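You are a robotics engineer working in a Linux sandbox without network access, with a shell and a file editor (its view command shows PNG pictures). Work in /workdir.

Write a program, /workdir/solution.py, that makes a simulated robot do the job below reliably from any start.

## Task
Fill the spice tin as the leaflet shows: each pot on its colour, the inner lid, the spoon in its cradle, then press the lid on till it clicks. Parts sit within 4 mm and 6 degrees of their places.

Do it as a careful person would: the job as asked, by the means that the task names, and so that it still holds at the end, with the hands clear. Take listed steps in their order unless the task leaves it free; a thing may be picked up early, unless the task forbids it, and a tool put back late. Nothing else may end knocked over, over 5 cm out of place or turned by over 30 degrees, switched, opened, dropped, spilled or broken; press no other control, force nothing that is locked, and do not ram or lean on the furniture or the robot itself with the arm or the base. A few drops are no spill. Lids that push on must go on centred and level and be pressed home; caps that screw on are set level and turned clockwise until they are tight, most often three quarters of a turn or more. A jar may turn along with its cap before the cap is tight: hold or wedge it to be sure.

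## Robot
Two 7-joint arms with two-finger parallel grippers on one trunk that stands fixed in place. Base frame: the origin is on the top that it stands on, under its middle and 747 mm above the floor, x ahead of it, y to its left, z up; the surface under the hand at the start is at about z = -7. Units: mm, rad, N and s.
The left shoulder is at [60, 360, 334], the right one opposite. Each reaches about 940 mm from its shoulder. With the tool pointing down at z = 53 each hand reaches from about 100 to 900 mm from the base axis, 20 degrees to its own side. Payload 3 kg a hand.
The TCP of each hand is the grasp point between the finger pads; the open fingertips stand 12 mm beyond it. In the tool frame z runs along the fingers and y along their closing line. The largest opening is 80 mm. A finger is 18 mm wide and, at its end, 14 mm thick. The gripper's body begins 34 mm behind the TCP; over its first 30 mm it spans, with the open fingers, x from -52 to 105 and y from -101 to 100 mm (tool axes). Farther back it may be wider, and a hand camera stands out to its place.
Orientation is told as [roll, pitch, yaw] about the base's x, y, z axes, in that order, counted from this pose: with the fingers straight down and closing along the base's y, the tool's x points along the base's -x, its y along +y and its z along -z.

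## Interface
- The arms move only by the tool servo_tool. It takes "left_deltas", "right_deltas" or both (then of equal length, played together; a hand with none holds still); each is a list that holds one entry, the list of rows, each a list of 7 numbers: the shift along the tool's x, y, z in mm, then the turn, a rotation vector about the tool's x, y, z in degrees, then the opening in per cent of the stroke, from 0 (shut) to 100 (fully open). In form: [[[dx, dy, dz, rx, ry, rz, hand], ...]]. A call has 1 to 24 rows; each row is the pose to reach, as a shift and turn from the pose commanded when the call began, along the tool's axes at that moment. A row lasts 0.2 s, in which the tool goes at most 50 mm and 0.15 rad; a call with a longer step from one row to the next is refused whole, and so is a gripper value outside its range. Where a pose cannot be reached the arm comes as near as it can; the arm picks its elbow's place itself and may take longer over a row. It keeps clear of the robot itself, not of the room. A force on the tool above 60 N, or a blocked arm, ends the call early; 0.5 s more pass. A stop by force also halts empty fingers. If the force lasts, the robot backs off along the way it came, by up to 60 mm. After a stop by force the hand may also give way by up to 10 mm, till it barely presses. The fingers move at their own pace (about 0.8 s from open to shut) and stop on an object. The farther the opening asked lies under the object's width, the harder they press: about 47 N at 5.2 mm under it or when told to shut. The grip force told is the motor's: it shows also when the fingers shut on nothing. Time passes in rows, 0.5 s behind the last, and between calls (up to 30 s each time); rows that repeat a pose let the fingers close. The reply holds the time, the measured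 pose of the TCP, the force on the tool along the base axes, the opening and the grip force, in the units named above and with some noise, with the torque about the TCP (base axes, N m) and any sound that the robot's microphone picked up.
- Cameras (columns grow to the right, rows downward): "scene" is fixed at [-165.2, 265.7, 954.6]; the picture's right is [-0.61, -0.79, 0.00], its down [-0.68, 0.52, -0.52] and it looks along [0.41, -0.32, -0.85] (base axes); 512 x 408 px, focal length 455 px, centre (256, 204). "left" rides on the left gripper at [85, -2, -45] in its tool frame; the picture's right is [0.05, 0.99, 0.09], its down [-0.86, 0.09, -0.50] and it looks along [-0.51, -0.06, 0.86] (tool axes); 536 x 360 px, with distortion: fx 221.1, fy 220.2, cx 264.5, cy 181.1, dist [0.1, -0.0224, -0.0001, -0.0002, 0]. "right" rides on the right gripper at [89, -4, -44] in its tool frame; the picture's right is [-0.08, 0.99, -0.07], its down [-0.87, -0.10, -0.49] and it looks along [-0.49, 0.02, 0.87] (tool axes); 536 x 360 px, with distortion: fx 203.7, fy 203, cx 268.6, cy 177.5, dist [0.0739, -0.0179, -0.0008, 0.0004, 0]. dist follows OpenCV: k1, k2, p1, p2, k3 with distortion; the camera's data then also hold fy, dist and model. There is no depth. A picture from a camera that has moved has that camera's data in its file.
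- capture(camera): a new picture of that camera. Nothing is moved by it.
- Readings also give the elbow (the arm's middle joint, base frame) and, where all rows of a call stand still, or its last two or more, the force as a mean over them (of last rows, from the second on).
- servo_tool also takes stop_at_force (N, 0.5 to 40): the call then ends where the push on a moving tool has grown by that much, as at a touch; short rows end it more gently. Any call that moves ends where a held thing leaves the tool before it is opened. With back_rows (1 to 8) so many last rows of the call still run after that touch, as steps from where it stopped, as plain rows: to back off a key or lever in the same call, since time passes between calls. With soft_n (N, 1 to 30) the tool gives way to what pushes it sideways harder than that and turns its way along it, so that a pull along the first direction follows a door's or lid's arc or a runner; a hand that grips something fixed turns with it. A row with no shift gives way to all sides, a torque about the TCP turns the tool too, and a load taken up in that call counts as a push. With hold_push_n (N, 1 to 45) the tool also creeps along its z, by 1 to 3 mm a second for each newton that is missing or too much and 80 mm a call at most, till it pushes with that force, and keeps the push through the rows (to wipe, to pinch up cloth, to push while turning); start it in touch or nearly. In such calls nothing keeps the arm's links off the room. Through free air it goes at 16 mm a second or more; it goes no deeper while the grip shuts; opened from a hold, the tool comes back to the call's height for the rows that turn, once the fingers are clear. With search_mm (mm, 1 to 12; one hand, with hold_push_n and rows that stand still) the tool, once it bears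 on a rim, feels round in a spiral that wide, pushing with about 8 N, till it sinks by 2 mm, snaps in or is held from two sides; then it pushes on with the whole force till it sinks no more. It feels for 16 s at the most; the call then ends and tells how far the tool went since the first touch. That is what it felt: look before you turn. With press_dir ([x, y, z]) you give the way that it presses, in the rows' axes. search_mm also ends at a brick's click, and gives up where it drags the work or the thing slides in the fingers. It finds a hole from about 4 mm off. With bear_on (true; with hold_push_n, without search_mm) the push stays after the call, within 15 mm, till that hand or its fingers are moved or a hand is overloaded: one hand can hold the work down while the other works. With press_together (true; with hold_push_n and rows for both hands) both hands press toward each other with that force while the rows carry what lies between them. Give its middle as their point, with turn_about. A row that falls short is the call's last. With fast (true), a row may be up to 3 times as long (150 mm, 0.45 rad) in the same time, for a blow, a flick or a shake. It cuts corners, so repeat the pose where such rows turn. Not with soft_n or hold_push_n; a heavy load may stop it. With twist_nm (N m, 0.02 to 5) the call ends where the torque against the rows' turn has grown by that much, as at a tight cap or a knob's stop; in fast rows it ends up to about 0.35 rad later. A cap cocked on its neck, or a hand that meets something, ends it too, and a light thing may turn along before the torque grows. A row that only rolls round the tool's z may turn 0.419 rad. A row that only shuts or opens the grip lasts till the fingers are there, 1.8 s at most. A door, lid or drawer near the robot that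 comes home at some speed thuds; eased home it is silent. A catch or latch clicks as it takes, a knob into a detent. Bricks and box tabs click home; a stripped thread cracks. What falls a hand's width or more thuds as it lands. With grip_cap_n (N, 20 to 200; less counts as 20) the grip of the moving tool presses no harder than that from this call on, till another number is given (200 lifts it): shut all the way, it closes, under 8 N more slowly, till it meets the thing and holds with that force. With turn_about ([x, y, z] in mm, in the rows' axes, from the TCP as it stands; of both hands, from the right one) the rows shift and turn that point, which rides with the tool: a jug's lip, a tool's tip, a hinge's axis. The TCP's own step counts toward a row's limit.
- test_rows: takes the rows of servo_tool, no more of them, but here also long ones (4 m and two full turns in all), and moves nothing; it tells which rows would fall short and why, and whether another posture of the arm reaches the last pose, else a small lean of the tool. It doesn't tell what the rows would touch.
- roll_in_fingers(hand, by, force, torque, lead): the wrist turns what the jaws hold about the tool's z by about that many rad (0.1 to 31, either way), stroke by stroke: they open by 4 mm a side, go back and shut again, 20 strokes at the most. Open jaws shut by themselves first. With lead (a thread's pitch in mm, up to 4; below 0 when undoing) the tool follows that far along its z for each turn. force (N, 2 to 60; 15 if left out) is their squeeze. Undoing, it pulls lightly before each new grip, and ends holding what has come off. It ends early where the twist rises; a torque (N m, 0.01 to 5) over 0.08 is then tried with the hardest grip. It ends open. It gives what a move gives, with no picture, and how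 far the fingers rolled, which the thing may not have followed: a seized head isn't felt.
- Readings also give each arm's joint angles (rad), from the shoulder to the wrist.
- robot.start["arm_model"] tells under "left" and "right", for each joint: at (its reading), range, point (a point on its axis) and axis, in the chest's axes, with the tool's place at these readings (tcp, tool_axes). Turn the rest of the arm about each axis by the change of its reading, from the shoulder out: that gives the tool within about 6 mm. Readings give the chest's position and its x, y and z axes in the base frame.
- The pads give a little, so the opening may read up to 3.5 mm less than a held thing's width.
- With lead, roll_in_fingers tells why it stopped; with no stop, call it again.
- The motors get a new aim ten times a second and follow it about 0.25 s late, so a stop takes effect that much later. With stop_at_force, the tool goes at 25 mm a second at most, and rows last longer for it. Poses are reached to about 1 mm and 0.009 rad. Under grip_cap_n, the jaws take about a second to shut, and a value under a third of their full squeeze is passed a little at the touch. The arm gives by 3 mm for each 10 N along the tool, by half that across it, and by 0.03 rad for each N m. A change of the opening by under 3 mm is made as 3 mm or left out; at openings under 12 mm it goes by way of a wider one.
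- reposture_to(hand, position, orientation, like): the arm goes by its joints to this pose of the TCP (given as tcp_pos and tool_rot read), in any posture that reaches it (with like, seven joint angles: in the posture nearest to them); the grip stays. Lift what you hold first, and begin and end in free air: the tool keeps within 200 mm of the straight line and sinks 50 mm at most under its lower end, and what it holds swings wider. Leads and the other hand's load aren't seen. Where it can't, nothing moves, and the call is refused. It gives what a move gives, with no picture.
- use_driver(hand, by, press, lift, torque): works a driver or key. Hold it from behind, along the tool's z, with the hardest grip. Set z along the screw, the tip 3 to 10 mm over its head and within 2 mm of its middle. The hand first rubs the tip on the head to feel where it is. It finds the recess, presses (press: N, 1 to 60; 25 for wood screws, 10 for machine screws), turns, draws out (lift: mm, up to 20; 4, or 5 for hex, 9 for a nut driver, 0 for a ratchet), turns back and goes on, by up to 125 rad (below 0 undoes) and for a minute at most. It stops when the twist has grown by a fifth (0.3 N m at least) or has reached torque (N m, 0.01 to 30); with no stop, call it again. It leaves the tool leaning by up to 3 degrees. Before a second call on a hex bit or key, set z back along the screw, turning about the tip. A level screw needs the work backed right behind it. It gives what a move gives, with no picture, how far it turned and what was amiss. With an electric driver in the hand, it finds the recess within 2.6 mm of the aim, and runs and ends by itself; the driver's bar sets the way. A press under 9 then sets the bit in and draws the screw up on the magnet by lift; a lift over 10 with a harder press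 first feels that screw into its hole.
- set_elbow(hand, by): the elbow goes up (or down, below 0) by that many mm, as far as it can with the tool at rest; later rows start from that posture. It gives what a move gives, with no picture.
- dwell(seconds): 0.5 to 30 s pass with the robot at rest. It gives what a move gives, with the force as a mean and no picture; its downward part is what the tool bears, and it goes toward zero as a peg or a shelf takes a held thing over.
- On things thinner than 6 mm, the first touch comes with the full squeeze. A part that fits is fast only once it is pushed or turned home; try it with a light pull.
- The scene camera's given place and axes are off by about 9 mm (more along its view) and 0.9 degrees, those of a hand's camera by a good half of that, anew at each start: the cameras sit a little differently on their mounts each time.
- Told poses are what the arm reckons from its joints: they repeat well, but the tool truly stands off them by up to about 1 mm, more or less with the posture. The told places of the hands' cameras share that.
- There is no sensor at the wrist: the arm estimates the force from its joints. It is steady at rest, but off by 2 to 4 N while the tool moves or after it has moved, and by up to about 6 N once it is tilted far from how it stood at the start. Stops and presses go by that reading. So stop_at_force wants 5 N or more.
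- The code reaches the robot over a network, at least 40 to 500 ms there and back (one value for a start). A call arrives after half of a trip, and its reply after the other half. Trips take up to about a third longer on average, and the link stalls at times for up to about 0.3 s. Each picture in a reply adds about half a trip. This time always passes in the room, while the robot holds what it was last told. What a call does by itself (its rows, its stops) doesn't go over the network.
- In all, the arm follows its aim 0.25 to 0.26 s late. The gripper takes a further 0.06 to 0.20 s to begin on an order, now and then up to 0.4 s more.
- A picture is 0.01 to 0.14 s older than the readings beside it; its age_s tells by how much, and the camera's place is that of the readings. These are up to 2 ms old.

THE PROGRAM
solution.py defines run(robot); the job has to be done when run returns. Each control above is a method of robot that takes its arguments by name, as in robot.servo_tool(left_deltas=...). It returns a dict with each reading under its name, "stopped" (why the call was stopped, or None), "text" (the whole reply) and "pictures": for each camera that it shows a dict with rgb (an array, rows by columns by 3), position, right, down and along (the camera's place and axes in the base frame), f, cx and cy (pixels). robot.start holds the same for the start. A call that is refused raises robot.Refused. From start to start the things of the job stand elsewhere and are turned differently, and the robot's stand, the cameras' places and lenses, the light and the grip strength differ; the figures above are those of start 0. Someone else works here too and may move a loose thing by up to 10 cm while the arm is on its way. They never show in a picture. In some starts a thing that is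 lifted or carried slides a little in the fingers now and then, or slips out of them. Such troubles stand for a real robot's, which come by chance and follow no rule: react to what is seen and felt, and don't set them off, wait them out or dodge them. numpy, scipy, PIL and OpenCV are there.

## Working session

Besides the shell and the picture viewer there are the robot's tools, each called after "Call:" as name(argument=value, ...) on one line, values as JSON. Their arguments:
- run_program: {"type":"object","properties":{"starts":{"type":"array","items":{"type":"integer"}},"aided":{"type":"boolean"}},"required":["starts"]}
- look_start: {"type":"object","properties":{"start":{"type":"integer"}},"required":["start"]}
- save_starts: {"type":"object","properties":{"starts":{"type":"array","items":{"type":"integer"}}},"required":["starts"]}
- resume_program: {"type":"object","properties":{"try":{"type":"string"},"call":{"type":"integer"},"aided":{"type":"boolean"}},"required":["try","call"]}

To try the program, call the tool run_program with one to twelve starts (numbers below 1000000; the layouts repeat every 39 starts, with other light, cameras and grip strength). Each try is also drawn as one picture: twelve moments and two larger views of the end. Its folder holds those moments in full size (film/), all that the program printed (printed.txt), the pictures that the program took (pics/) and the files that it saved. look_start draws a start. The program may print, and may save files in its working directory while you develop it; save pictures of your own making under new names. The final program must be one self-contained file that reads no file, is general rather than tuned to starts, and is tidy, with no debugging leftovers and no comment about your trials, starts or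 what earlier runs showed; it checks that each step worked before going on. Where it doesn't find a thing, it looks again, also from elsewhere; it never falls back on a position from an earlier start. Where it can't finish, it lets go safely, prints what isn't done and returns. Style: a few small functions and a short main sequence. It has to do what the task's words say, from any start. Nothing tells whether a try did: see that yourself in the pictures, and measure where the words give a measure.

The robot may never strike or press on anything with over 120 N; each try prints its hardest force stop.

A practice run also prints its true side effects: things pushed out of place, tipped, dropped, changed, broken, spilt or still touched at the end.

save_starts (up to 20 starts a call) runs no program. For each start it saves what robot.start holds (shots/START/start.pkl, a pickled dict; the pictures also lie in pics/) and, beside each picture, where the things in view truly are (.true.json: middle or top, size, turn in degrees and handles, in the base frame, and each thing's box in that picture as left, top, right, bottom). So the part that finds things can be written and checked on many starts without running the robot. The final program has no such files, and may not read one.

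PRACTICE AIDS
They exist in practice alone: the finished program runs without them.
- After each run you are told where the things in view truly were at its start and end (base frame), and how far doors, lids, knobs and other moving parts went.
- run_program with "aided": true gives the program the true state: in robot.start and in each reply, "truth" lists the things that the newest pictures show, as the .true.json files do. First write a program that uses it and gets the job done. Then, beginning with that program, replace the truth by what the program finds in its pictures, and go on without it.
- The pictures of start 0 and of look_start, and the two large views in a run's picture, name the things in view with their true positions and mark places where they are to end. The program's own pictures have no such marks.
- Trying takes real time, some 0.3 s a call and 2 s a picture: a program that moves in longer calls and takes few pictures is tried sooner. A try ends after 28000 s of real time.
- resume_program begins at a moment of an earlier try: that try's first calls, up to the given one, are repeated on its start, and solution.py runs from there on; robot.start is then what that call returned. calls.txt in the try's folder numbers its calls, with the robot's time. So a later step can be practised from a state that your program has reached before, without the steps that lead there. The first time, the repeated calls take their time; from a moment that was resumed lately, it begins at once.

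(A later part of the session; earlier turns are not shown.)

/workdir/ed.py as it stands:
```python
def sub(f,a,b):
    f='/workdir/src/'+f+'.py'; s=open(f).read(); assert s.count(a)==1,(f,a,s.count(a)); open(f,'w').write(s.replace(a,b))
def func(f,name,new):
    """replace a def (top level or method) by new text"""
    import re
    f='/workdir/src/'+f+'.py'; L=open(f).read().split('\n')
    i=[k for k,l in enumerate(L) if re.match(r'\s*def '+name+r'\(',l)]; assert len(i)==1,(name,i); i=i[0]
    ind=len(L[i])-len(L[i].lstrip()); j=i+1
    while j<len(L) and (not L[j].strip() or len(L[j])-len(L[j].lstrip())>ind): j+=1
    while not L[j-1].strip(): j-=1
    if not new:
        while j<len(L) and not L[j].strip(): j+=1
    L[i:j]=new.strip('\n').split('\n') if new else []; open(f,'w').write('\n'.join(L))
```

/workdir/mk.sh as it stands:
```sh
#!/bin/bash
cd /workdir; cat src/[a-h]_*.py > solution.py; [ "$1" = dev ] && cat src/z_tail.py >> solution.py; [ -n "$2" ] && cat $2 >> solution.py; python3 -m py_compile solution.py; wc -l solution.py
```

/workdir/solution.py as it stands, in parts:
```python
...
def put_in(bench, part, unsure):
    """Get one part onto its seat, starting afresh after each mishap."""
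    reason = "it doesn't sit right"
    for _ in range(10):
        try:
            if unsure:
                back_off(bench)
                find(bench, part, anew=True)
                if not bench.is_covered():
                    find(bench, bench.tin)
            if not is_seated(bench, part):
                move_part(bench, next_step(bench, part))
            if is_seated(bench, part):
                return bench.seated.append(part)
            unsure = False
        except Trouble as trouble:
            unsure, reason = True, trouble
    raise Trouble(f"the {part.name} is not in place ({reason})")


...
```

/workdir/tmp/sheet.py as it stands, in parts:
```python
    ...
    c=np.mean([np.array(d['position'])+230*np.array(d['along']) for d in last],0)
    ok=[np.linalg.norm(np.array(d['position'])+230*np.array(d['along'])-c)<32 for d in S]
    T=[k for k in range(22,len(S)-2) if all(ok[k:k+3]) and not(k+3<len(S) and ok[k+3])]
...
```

View /workdir/tmp/sheet_033.png

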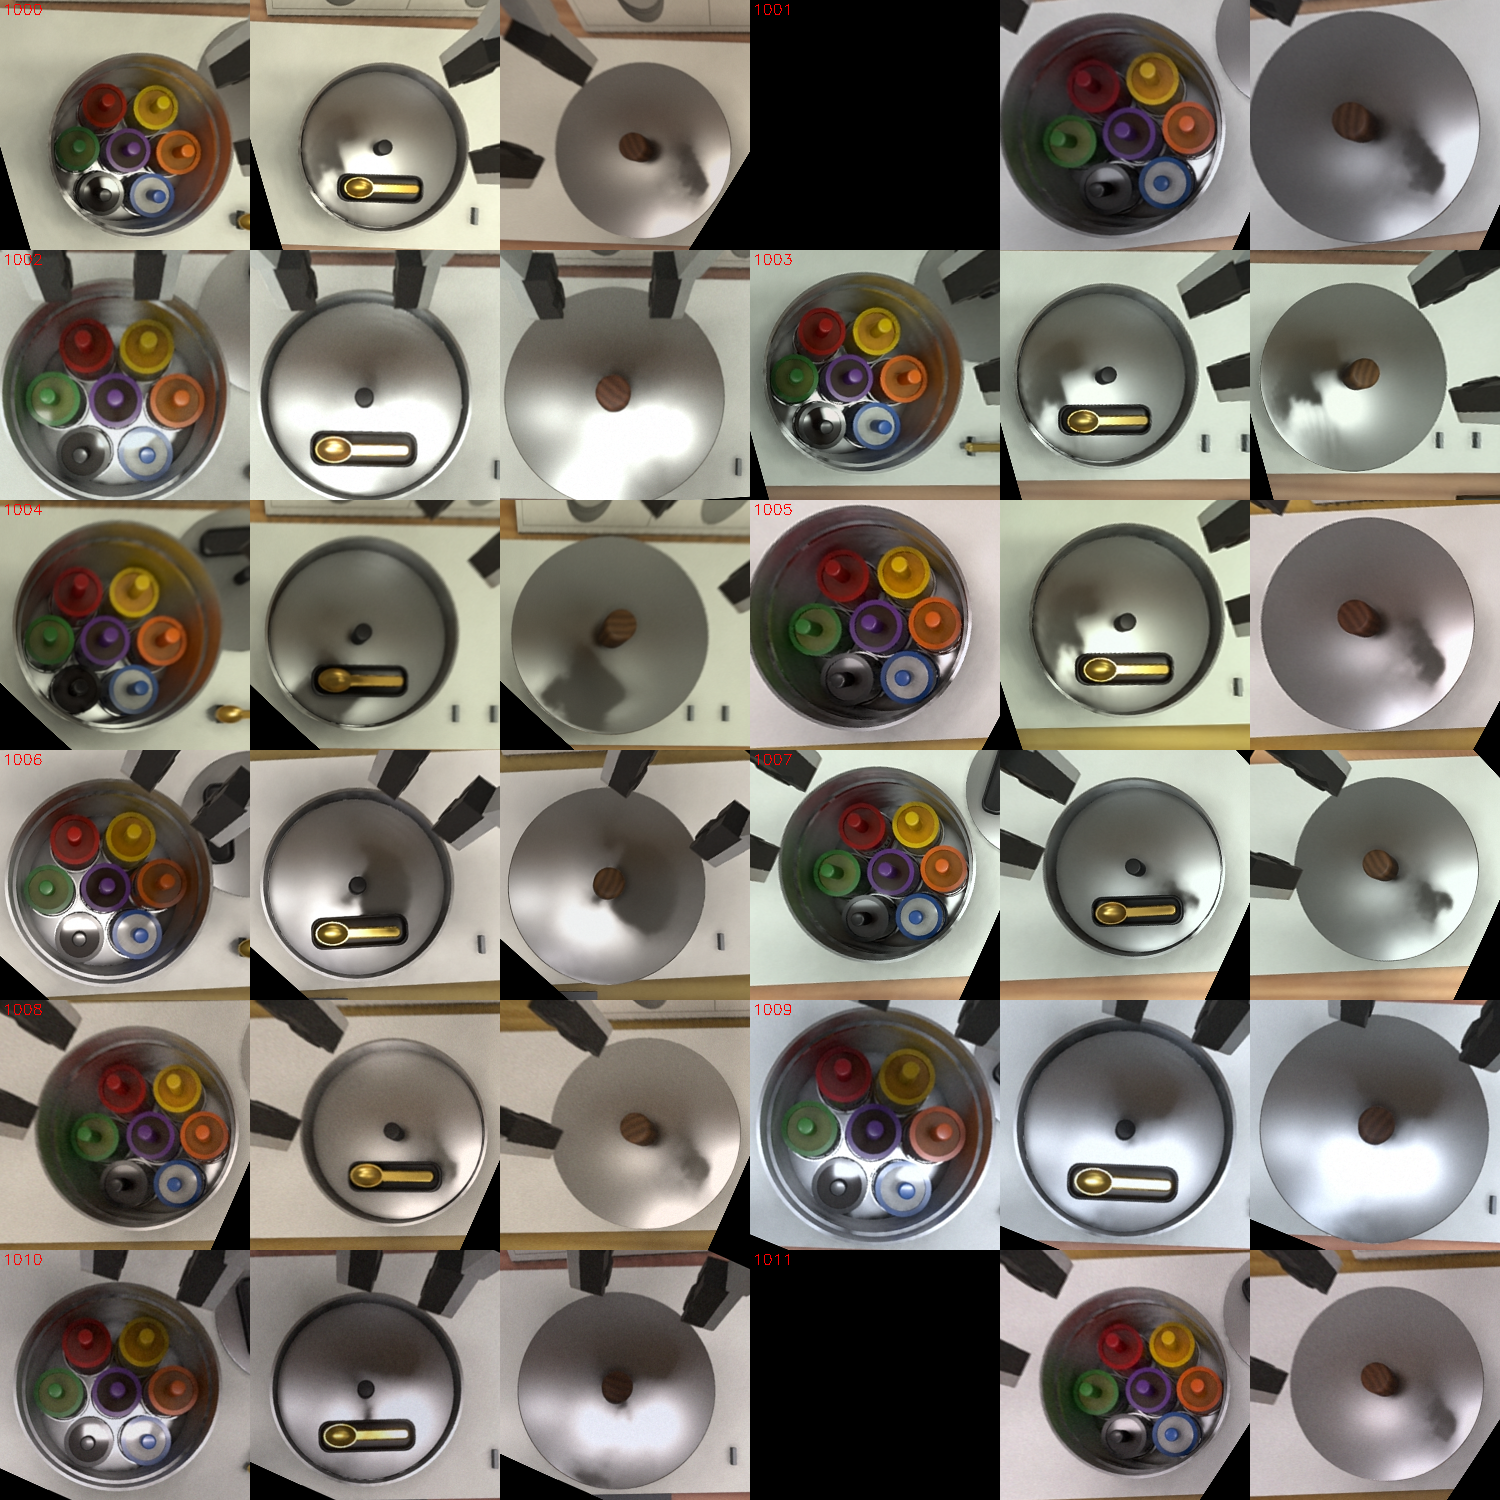

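```bash
cd /workdir && cp solution.py tmp/solution_033.py && cat > tmp/e41.py <<'EOF'
from ed import *
sub('g_job','''        except Trouble as trouble:
            unsure, reason = True, trouble
''','''        except Trouble as trouble:
            print(f"Mishap with the {part.name}: {trouble}.")
            unsure, reason = True, trouble
''')
EOF
PYTHONPATH=. python3 tmp/e41.py && ./mk.sh && diff tmp/solution_033.py solution.py; md5sum solution.py
```

```text
1311 solution.py
1281a1282
>             print(f"Mishap with the {part.name}: {trouble}.")
b15638465c407b1ceb079843d863f7d8  solution.py
```

Call:
run_program(starts=[1012,1013,1014,1015,1016,1017,1018,1019,1020,1021,1022,1023])

```text
start 1012: the program ran to its end; ended at 610 s after 412 calls; force stops 0; side effects: none; picture: runs/034_start1012/film.png
truly, at the start (base frame, mm): yellow spice pot middle [347.0, 346.0, 20.0], turned 7.0 degrees; red spice pot middle [324.0, 87.0, 31.0], turned -62.0 degrees; green spice pot middle [467.0, -43.0, 31.0], turned -180.0 degrees; black spice pot middle [191.0, 129.0, 31.0], turned -139.0 degrees; blue spice pot middle [221.0, 207.0, 31.0], turned -12.0 degrees; orange spice pot middle [424.0, 249.0, 31.0], turned 15.0 degrees; purple spice pot middle [357.0, 195.0, 31.0], turned -12.0 degrees; flat inner lid middle [438.0, -265.0, 13.0], turned -115.0 degrees; brass spice spoon middle [230.0, -272.0, 12.0], turned -66.0 degrees; spice tin lid middle [266.0, -545.0, 23.0], turned 152.0 degrees; leaflet middle [633.0, -206.0, 126.0], turned -83.0 degrees; steel spice tin middle [310.0, -66.0, 42.0], turned -84.0 degrees; white prep board middle [346.0, -138.0, 2.0], turned -84.0 degrees
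truly, at the end (base frame, mm): flat inner lid middle [309.0, -67.0, 75.0], turned -84.0 degrees; brass spice spoon middle [262.0, -70.0, 75.0], turned -82.0 degrees; spice tin lid middle [310.0, -66.0, 92.0], turned -155.0 degrees; steel spice tin middle [310.0, -66.0, 42.0], turned -84.0 degrees; white prep board middle [347.0, -138.0, 2.0], turned -84.0 degrees; white spoon middle [429.0, 833.0, 2.0], turned -68.0 degrees; wooden tasting tray middle [437.0, 843.0, 2.0], turned -83.0 degrees; blue ramekin middle [522.0, 900.0, 17.0], turned -84.0 degrees; leaflet middle [633.0, -206.0, 126.0], turned -83.0 degrees
Mishap with the spoon: the fingers missed the spoon.
Done: the tin is filled and its lid has clicked home.

start 1013: the program ran to its end; ended at 690 s after 423 calls; force stops 0; side effects: none; picture: runs/034_start1013/film.png
truly, at the start (base frame, mm): yellow spice pot middle [235.0, 81.0, 33.0], turned -44.0 degrees; red spice pot middle [354.0, 262.0, 33.0], turned -144.0 degrees; green spice pot middle [468.0, 233.0, 33.0], turned -174.0 degrees; black spice pot middle [459.0, 40.0, 33.0], turned -108.0 degrees; blue spice pot middle [449.0, -73.0, 33.0], turned 25.0 degrees; orange spice pot middle [351.0, 161.0, 33.0], turned 50.0 degrees; purple spice pot middle [249.0, 239.0, 33.0], turned 107.0 degrees; flat inner lid middle [347.0, -322.0, 15.0], turned 179.0 degrees; brass spice spoon middle [198.0, -281.0, 17.0], turned 85.0 degrees; spice tin lid middle [229.0, -555.0, 28.0], turned -4.0 degrees; leaflet middle [606.0, -191.0, 126.0], turned -95.0 degrees
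truly, at the end (base frame, mm): flat inner lid middle [299.0, -82.0, 76.0], turned -97.0 degrees; brass spice spoon middle [251.0, -76.0, 77.0], turned -96.0 degrees; spice tin lid middle [300.0, -82.0, 93.0], turned 57.0 degrees; steel spice tin middle [300.0, -82.0, 43.0], turned -95.0 degrees; white prep board middle [323.0, -164.0, 3.0], turned -95.0 degrees; wooden tasting tray middle [621.0, 754.0, 3.0], turned -91.0 degrees; leaflet middle [606.0, -191.0, 126.0], turned -95.0 degrees
Mishap with the orange pot: the way to the orange pot has changed.
Done: the tin is filled and its lid has clicked home.

start 1014: the program ran to its end; ended at 641 s after 477 calls; force stops 0; side effects: none; picture: runs/034_start1014/film.png
truly, at the start (base frame, mm): yellow spice pot middle [266.0, 57.0, 33.0], turned -82.0 degrees; red spice pot middle [343.0, 222.0, 33.0], turned 108.0 degrees; green spice pot middle [206.0, 200.0, 33.0], turned -145.0 degrees; black spice pot middle [373.0, 127.0, 33.0], turned 120.0 degrees; blue spice pot middle [491.0, 21.0, 33.0], turned -176.0 degrees; orange spice pot middle [469.0, 185.0, 33.0], turned 12.0 degrees; purple spice pot middle [372.0, 312.0, 22.0], turned 144.0 degrees; flat inner lid middle [421.0, -303.0, 14.0], turned 163.0 degrees; brass spice spoon middle [260.0, -284.0, 16.0], turned -88.0 degrees; spice tin lid middle [268.0, -535.0, 25.0], turned 90.0 degrees; leaflet middle [654.0, -156.0, 126.0], turned -88.0 degrees; steel spice tin middle [331.0, -82.0, 44.0], turned -88.0 degrees; white prep board middle [362.0, -157.0, 2.0], turned -88.0 degrees
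truly, at the end (base frame, mm): yellow spice pot middle [392.0, -114.0, 37.0], turned -77.0 degrees; red spice pot middle [390.0, -45.0, 37.0], turned 23.0 degrees; orange spice pot middle [334.0, -152.0, 37.0], turned -33.0 degrees; purple spice pot middle [331.0, -83.0, 37.0], turned 137.0 degrees; flat inner lid middle [332.0, -82.0, 79.0], turned -88.0 degrees; brass spice spoon middle [281.0, -83.0, 80.0], turned -87.0 degrees; spice tin lid middle [331.0, -83.0, 97.0], turned 139.0 degrees; steel spice tin middle [331.0, -83.0, 44.0], turned -88.0 degrees; white prep board middle [362.0, -157.0, 2.0], turned -88.0 degrees; wooden tasting tray middle [520.0, 845.0, 4.0], turned -91.0 degrees; leaflet middle [654.0, -156.0, 126.0], turned -88.0 degrees
Mishap with the red pot: the way to the red pot has changed.
Mishap with the red pot: the left arm stopped: stopped in row 5 (left hand): the held thing left the tool; the commanded pose is now the measured one.
Mishap with the black pot: the right arm stopped: stopped in row 5 (right hand): the held thing left the tool; the commanded pose is now the measured one.
Mishap with the spoon: the right arm stopped: stopped in row 3 (right hand): the held thing left the tool; the commanded pose is now the measured one.
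Done: the tin is filled and its lid has clicked home.

start 1015: the program ran to its end; ended at 498 s after 381 calls; force stops 0; side effects: none; picture: runs/034_start1015/film.png
truly, at the start (base frame, mm): yellow spice pot middle [274.0, 180.0, 28.0], turned -112.0 degrees; red spice pot middle [468.0, 126.0, 28.0], turned -164.0 degrees; green spice pot middle [172.0, 235.0, 28.0], turned -84.0 degrees; black spice pot middle [296.0, 309.0, 17.0], turned -14.0 degrees; blue spice pot middle [410.0, 326.0, 17.0], turned -75.0 degrees; orange spice pot middle [256.0, 114.0, 28.0], turned -155.0 degrees; purple spice pot middle [465.0, 21.0, 28.0], turned 56.0 degrees; flat inner lid middle [396.0, -262.0, 12.0], turned -13.0 degrees; brass spice spoon middle [216.0, -268.0, 13.0], turned -90.0 degrees; spice tin lid middle [276.0, -489.0, 24.0], turned -178.0 degrees; leaflet middle [612.0, -151.0, 124.0], turned -89.0 degrees; white prep board middle [328.0, -144.0, 0.0], turned -90.0 degrees; steel spice tin middle [298.0, -68.0, 39.0], turned -90.0 degrees
truly, at the end (base frame, mm): yellow spice pot middle [352.0, -100.0, 32.0], turned -102.0 degrees; red spice pot middle [353.0, -37.0, 32.0], turned 71.0 degrees; orange spice pot middle [299.0, -131.0, 32.0], turned -153.0 degrees; purple spice pot middle [298.0, -69.0, 32.0], turned 30.0 degrees; flat inner lid middle [299.0, -67.0, 70.0], turned -90.0 degrees; brass spice spoon middle [251.0, -65.0, 71.0], turned -90.0 degrees; spice tin lid middle [299.0, -68.0, 86.0], turned -127.0 degrees; steel spice tin middle [299.0, -68.0, 39.0], turned -90.0 degrees; white prep board middle [328.0, -144.0, 0.0], turned -90.0 degrees; white spoon middle [533.0, 841.0, 1.0], turned -78.0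 degrees; wooden tasting tray middle [543.0, 850.0, 1.0], turned -93.0 degrees; leaflet middle [612.0, -151.0, 124.0], turned -89.0 degrees; blue ramekin middle [618.0, 871.0, 16.0], turned -90.0 degrees
Mishap with the spoon: the spoon has moved.
Done: the tin is filled and its lid has clicked home.

start 1016: the program ran to its end; ended at 752 s after 428 calls; force stops 0; side effects: none; picture: runs/034_start1016/film.png
truly, at the start (base frame, mm): yellow spice pot middle [409.0, 351.0, 22.0], turned 87.0 degrees; red spice pot middle [135.0, 57.0, 29.0], turned 7.0 degrees; green spice pot middle [436.0, 72.0, 34.0], turned -70.0 degrees; black spice pot middle [284.0, 296.0, 29.0], turned -163.0 degrees; blue spice pot middle [402.0, 143.0, 34.0], turned 80.0 degrees; orange spice pot middle [136.0, 152.0, 30.0], turned -4.0 degrees; purple spice pot middle [298.0, 160.0, 34.0], turned -11.0 degrees; flat inner lid middle [412.0, -259.0, 17.0], turned 141.0 degrees; brass spice spoon middle [225.0, -261.0, 19.0], turned -87.0 degrees; spice tin lid middle [287.0, -456.0, 30.0], turned -126.0 degrees; leaflet middle [613.0, -121.0, 129.0], turned -88.0 degrees
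truly, at the end (base frame, mm): flat inner lid middle [293.0, -60.0, 77.0], turned -87.0 degrees; brass spice spoon middle [246.0, -63.0, 78.0], turned -87.0 degrees; spice tin lid middle [293.0, -61.0, 94.0], turned -92.0 degrees; steel spice tin middle [293.0, -61.0, 45.0], turned -87.0 degrees; white prep board middle [325.0, -134.0, 5.0], turned -87.0 degrees; leaflet middle [613.0, -121.0, 129.0], turned -88.0 degrees; white spoon middle [456.0, 866.0, 6.0], turned -81.0 degrees; wooden tasting tray middle [467.0, 875.0, 6.0], turned -96.0 degrees; blue ramekin middle [564.0, 893.0, 21.0], turned -87.0 degrees
Mishap with the purple pot: the left arm stopped: stopped in row 5 (left hand): the held thing left the tool; the commanded pose is now the measured one.
Mishap with the green pot: the way to the green pot has changed.
Done: the tin is filled and its lid has clicked home.

start 1017: the program ran to its end; ended at 688 s after 523 calls; force stops 0; side effects: none; picture: runs/034_start1017/film.png
truly, at the start (base frame, mm): yellow spice pot middle [402.0, 720.0, 32.0], turned -82.0 degrees; red spice pot middle [455.0, 568.0, 32.0], turned -105.0 degrees; green spice pot middle [474.0, 467.0, 32.0], turned 22.0 degrees; black spice pot middle [346.0, 606.0, 32.0], turned -68.0 degrees; blue spice pot middle [467.0, 673.0, 32.0], turned 105.0 degrees; orange spice pot middle [144.0, 639.0, 27.0], turned 149.0 degrees; purple spice pot middle [189.0, 554.0, 32.0], turned -19.0 degrees; flat inner lid middle [432.0, 186.0, 14.0], turned 64.0 degrees; brass spice spoon middle [250.0, 178.0, 15.0], turned -86.0 degrees; spice tin lid middle [247.0, -93.0, 24.0], turned -43.0 degrees; steel spice tin middle [316.0, 383.0, 43.0], turned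 -86.0 degrees; leaflet middle [632.0, 327.0, 126.0], turned -86.0 degrees; white prep board middle [348.0, 308.0, 2.0], turned -86.0 degrees
truly, at the end (base frame, mm): spice tin lid middle [315.0, 383.0, 95.0], turned 13.0 degrees; steel spice tin middle [315.0, 383.0, 43.0], turned -86.0 degrees; white prep board middle [348.0, 308.0, 2.0], turned -86.0 degrees; green t-shirt middle [457.0, -351.0, -4.0], its own corners (two of the hem, then the upper outer ends) [[320.0, -565.0, -5.0], [620.0, -546.0, -4.0], [680.0, -235.0, -4.0], [220.0, -265.0, -4.0]], the middle of its top edge [445.0, -171.0, -5.0], 100% lying open; leaflet middle [632.0, 327.0, 126.0], turned -86.0 degrees
Mishap with the blue pot: the left arm stopped: stopped in row 4 (left hand): the held thing left the tool; the commanded pose is now the measured one.
Mishap with the blue pot: the left arm stopped: stopped in row 2 (left hand): the held thing left the tool; the commanded pose is now the measured one.
Mishap with the spoon: the left arm stopped: stopped in row 3 (left hand): the held thing left the tool; the commanded pose is now the measured one.
Mishap with the spoon: the fingers missed the spoon.
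Mishap with the spoon: the fingers missed the spoon.
Done: the tin is filled and its lid has clicked home.

start 1018: the program ran to its end; ended at 626 s after 404 calls; force stops 0; side effects: none; picture: runs/034_start1018/film.png
truly, at the start (base frame, mm): yellow spice pot middle [346.0, 306.0, 20.0], turned 33.0 degrees; red spice pot middle [209.0, 146.0, 31.0], turned -100.0 degrees; green spice pot middle [450.0, 294.0, 20.0], turned -6.0 degrees; black spice pot middle [294.0, 197.0, 31.0], turned 114.0 degrees; blue spice pot middle [527.0, 176.0, 31.0], turned 56.0 degrees; orange spice pot middle [343.0, 131.0, 31.0], turned 105.0 degrees; purple spice pot middle [401.0, 202.0, 31.0], turned -11.0 degrees; flat inner lid middle [399.0, -309.0, 12.0], turned -47.0 degrees; brass spice spoon middle [210.0, -290.0, 13.0], turned -95.0 degrees; spice tin lid middle [189.0, -564.0, 23.0], turned -178.0 degrees; leaflet middle [619.0, -202.0, 124.0], turned -95.0 degrees
truly, at the end (base frame, mm): flat inner lid middle [311.0, -97.0, 77.0], turned -95.0 degrees; brass spice spoon middle [259.0, -92.0, 78.0], turned -95.0 degrees; spice tin lid middle [312.0, -98.0, 95.0], turned -89.0 degrees; steel spice tin middle [312.0, -98.0, 42.0], turned -95.0 degrees; white prep board middle [335.0, -177.0, 0.0], turned -95.0 degrees; leaflet middle [619.0, -202.0, 124.0], turned -95.0 degrees; wooden tasting tray middle [646.0, 818.0, 0.0], turned -97.0 degrees
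Done: the tin is filled and its lid has clicked home.

start 1019: the program ran to its end; ended at 483 s after 388 calls; force stops 0; side effects: none; picture: runs/034_start1019/film.png
truly, at the start (base frame, mm): yellow spice pot middle [421.0, 461.0, 37.0], turned 69.0 degrees; red spice pot middle [481.0, 344.0, 37.0], turned 127.0 degrees; green spice pot middle [499.0, 248.0, 37.0], turned -51.0 degrees; black spice pot middle [285.0, 486.0, 37.0], turned 103.0 degrees; blue spice pot middle [501.0, 553.0, 25.0], turned -71.0 degrees; orange spice pot middle [294.0, 371.0, 37.0], turned 58.0 degrees; purple spice pot middle [389.0, 550.0, 25.0], turned 85.0 degrees; flat inner lid middle [422.0, -40.0, 20.0], turned 17.0 degrees; brass spice spoon middle [245.0, -29.0, 22.0], turned -95.0 degrees; spice tin lid middle [260.0, -221.0, 33.0], turned -100.0 degrees; leaflet middle [649.0, 57.0, 132.0], turned -95.0 degrees; steel spice tin middle [345.0, 161.0, 47.0], turned -95.0 degrees; white prep board middle [366.0, 83.0, 9.0], turned -95.0 degrees
truly, at the end (base frame, mm): spice tin lid middle [344.0, 162.0, 94.0], turned -104.0 degrees; steel spice tin middle [344.0, 162.0, 47.0], turned -95.0 degrees; white prep board middle [366.0, 83.0, 9.0], turned -95.0 degrees; green t-shirt middle [369.0, -585.0, 2.0], its own corners (two of the hem, then the upper outer ends) [[199.0, -775.0, 2.0], [499.0, -803.0, 2.0], [607.0, -506.0, 3.0], [149.0, -463.0, 3.0]], the middle of its top edge [385.0, -406.0, 2.0], 100% lying open; leaflet middle [649.0, 57.0, 132.0], turned -95.0 degrees
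Mishap with the purple pot: the way to the purple pot has changed.
Done: the tin is filled and its lid has clicked home.

start 1020: the program ran to its end; ended at 475 s after 374 calls; force stops 0; side effects: none; picture: runs/034_start1020/film.png
truly, at the start (base frame, mm): yellow spice pot middle [497.0, 271.0, 26.0], turned 14.0 degrees; red spice pot middle [367.0, 200.0, 26.0], turned -47.0 degrees; green spice pot middle [500.0, 177.0, 26.0], turned -16.0 degrees; black spice pot middle [348.0, 316.0, 21.0], turned 142.0 degrees; blue spice pot middle [520.0, 89.0, 26.0], turned -31.0 degrees; orange spice pot middle [198.0, 174.0, 21.0], turned 133.0 degrees; purple spice pot middle [281.0, 179.0, 26.0], turned -163.0 degrees; flat inner lid middle [438.0, -216.0, 10.0], turned -63.0 degrees; brass spice spoon middle [261.0, -233.0, 12.0], turned -92.0 degrees; spice tin lid middle [289.0, -526.0, 20.0], turned -1.0 degrees; leaflet middle [662.0, -107.0, 123.0], turned -92.0 degrees; white prep board middle [375.0, -115.0, -1.0], turned -92.0 degrees; steel spice tin middle [348.0, -40.0, 36.0], turned -92.0 degrees
truly, at the end (base frame, mm): flat inner lid middle [347.0, -41.0, 67.0], turned -92.0 degrees; brass spice spoon middle [300.0, -39.0, 67.0], turned -93.0 degrees; spice tin lid middle [348.0, -40.0, 82.0], turned 19.0 degrees; steel spice tin middle [348.0, -40.0, 36.0], turned -92.0 degrees; white prep board middle [375.0, -115.0, -1.0], turned -92.0 degrees; wooden tasting tray middle [601.0, 839.0, 1.0], turned -90.0 degrees; white spoon middle [591.0, 828.0, 1.0], turned -75.0 degrees; leaflet middle [662.0, -107.0, 123.0], turned -92.0 degrees; blue ramekin middle [689.0, 881.0, 17.0], turned -90.0 degrees
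Done: the tin is filled and its lid has clicked home.

start 1021: the program ran to its end; ended at 523 s after 399 calls; force stops 0; side effects: none; picture: runs/034_start1021/film.png
truly, at the start (base frame, mm): yellow spice pot middle [207.0, 209.0, 34.0], turned 124.0 degrees; red spice pot middle [361.0, 97.0, 34.0], turned 25.0 degrees; green spice pot middle [312.0, 288.0, 22.0], turned 147.0 degrees; black spice pot middle [474.0, 60.0, 34.0], turned 138.0 degrees; blue spice pot middle [439.0, -83.0, 34.0], turned -58.0 degrees; orange spice pot middle [215.0, 101.0, 34.0], turned 14.0 degrees; purple spice pot middle [461.0, 287.0, 22.0], turned 40.0 degrees; flat inner lid middle [353.0, -307.0, 16.0], turned 127.0 degrees; brass spice spoon middle [194.0, -290.0, 17.0], turned -94.0 degrees; spice tin lid middle [223.0, -594.0, 27.0], turned 134.0 degrees; leaflet middle [593.0, -197.0, 127.0], turned -94.0 degrees; steel spice tin middle [287.0, -102.0, 45.0], turned -94.0 degrees; white prep board middle [309.0, -177.0, 4.0], turned -94.0 degrees
truly, at the end (base frame, mm): flat inner lid middle [287.0, -102.0, 78.0], turned -94.0 degrees; brass spice spoon middle [238.0, -98.0, 79.0], turned -93.0 degrees; spice tin lid middle [287.0, -102.0, 96.0], turned -149.0 degrees; steel spice tin middle [287.0, -102.0, 45.0], turned -94.0 degrees; white prep board middle [309.0, -177.0, 4.0], turned -94.0 degrees; white spoon middle [567.0, 808.0, 4.0], turned -75.0 degrees; wooden tasting tray middle [576.0, 818.0, 4.0], turned -90.0 degrees; leaflet middle [593.0, -197.0, 127.0], turned -94.0 degrees; blue ramekin middle [671.0, 813.0, 19.0], turned -94.0 degrees
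Done: the tin is filled and its lid has clicked home.

start 1022: the program ran to its end; ended at 551 s after 424 calls; force stops 0; side effects: none; picture: runs/034_start1022/film.png
truly, at the start (base frame, mm): yellow spice pot middle [347.0, 386.0, 26.0], turned 133.0 degrees; red spice pot middle [202.0, 188.0, 38.0], turned 103.0 degrees; green spice pot middle [231.0, 304.0, 38.0], turned 108.0 degrees; black spice pot middle [465.0, 164.0, 38.0], turned 169.0 degrees; blue spice pot middle [385.0, 221.0, 38.0], turned 85.0 degrees; orange spice pot middle [493.0, 44.0, 38.0], turned -21.0 degrees; purple spice pot middle [311.0, 165.0, 38.0], turned 44.0 degrees; flat inner lid middle [467.0, -196.0, 20.0], turned 61.0 degrees; brass spice spoon middle [298.0, -210.0, 19.0], turned 81.0 degrees; spice tin lid middle [335.0, -388.0, 33.0], turned -128.0 degrees; leaflet middle [660.0, -63.0, 132.0], turned -86.0 degrees; white prep board middle [373.0, -84.0, 8.0], turned -85.0 degrees; steel spice tin middle [338.0, -8.0, 49.0], turned -85.0 degrees
truly, at the end (base frame, mm): black spice pot middle [279.0, 19.0, 42.0], turned -98.0 degrees; orange spice pot middle [344.0, -74.0, 42.0], turned 37.0 degrees; purple spice pot middle [339.0, -9.0, 42.0], turned 45.0 degrees; flat inner lid middle [337.0, -8.0, 82.0], turned -86.0 degrees; brass spice spoon middle [288.0, -12.0, 83.0], turned -86.0 degrees; spice tin lid middle [338.0, -8.0, 99.0], turned -112.0 degrees; steel spice tin middle [338.0, -8.0, 49.0], turned -85.0 degrees; white prep board middle [373.0, -84.0, 8.0], turned -85.0 degrees; leaflet middle [660.0, -63.0, 132.0], turned -86.0 degrees; white spoon middle [480.0, 917.0, 9.0], turned -72.0 degrees; wooden tasting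 tray middle [490.0, 928.0, 9.0], turned -87.0 degrees; blue ramekin middle [581.0, 954.0, 25.0], turned -85.0 degrees
Mishap with the yellow pot: the right arm stopped: stopped in row 5 (right hand): the held thing left the tool; the commanded pose is now the measured one.
Done: the tin is filled and its lid has clicked home.

start 1023: the program ran to its end; ended at 522 s after 402 calls; force stops 0; side effects: none; picture: runs/034_start1023/film.png
truly, at the start (base frame, mm): yellow spice pot middle [403.0, 262.0, 34.0], turned 6.0 degrees; red spice pot middle [357.0, 180.0, 34.0], turned 102.0 degrees; green spice pot middle [432.0, 374.0, 23.0], turned -82.0 degrees; black spice pot middle [276.0, 270.0, 34.0], turned -16.0 degrees; blue spice pot middle [503.0, 200.0, 34.0], turned -159.0 degrees; orange spice pot middle [252.0, 176.0, 34.0], turned 160.0 degrees; purple spice pot middle [299.0, 364.0, 23.0], turned -39.0 degrees; flat inner lid middle [424.0, -246.0, 18.0], turned -132.0 degrees; brass spice spoon middle [250.0, -229.0, 19.0], turned -90.0 degrees; spice tin lid middle [292.0, -430.0, 30.0], turned 148.0 degrees; leaflet middle [639.0, -114.0, 130.0], turned -89.0 degrees; white prep board middle [360.0, -104.0, 6.0], turned -90.0 degrees; steel spice tin middle [331.0, -28.0, 44.0], turned -90.0 degrees
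truly, at the end (base frame, mm): spice tin lid middle [330.0, -26.0, 91.0], turned 157.0 degrees; white prep board middle [360.0, -104.0, 6.0], turned -90.0 degrees; green t-shirt middle [426.0, -769.0, 0.0], its own corners (two of the hem, then the upper outer ends) [[275.0, -974.0, -1.0], [576.0, -974.0, 0.0], [656.0, -668.0, 0.0], [195.0, -668.0, 0.0]], the middle of its top edge [425.0, -589.0, -1.0], 100% lying open; leaflet middle [639.0, -114.0, 130.0], turned -89.0 degrees
Mishap with the inner lid: the right arm stopped: stopped in row 6 (right hand): the held thing left the tool; the commanded pose is now the measured one.
Done: the tin is filled and its lid has clicked home.
```

```bash
cd /workdir && sed -i 's/-c)<32 for d in S/-c)<45 for d in S/' tmp/sheet.py && python3 tmp/sheet.py 034
```

```text
runs/034_start1012 91 [289, 390, 447]
runs/034_start1013 92 [313, 415, 459]
runs/034_start1014 107 [372, 472, 511]
runs/034_start1015 85 [286, 372, 411]
runs/034_start1016 95 [351, 424, 467]
runs/034_start1017 112 [347, 516, 559]
runs/034_start1018 85 [290, 392, 438]
runs/034_start1019 86 [310, 379, 417]
runs/034_start1020 80 [285, 358, 404]
runs/034_start1021 85 [284, 430]
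runs/034_start1022 93 [319, 417, 455]
runs/034_start1023 87 [284, 395, 433]
```

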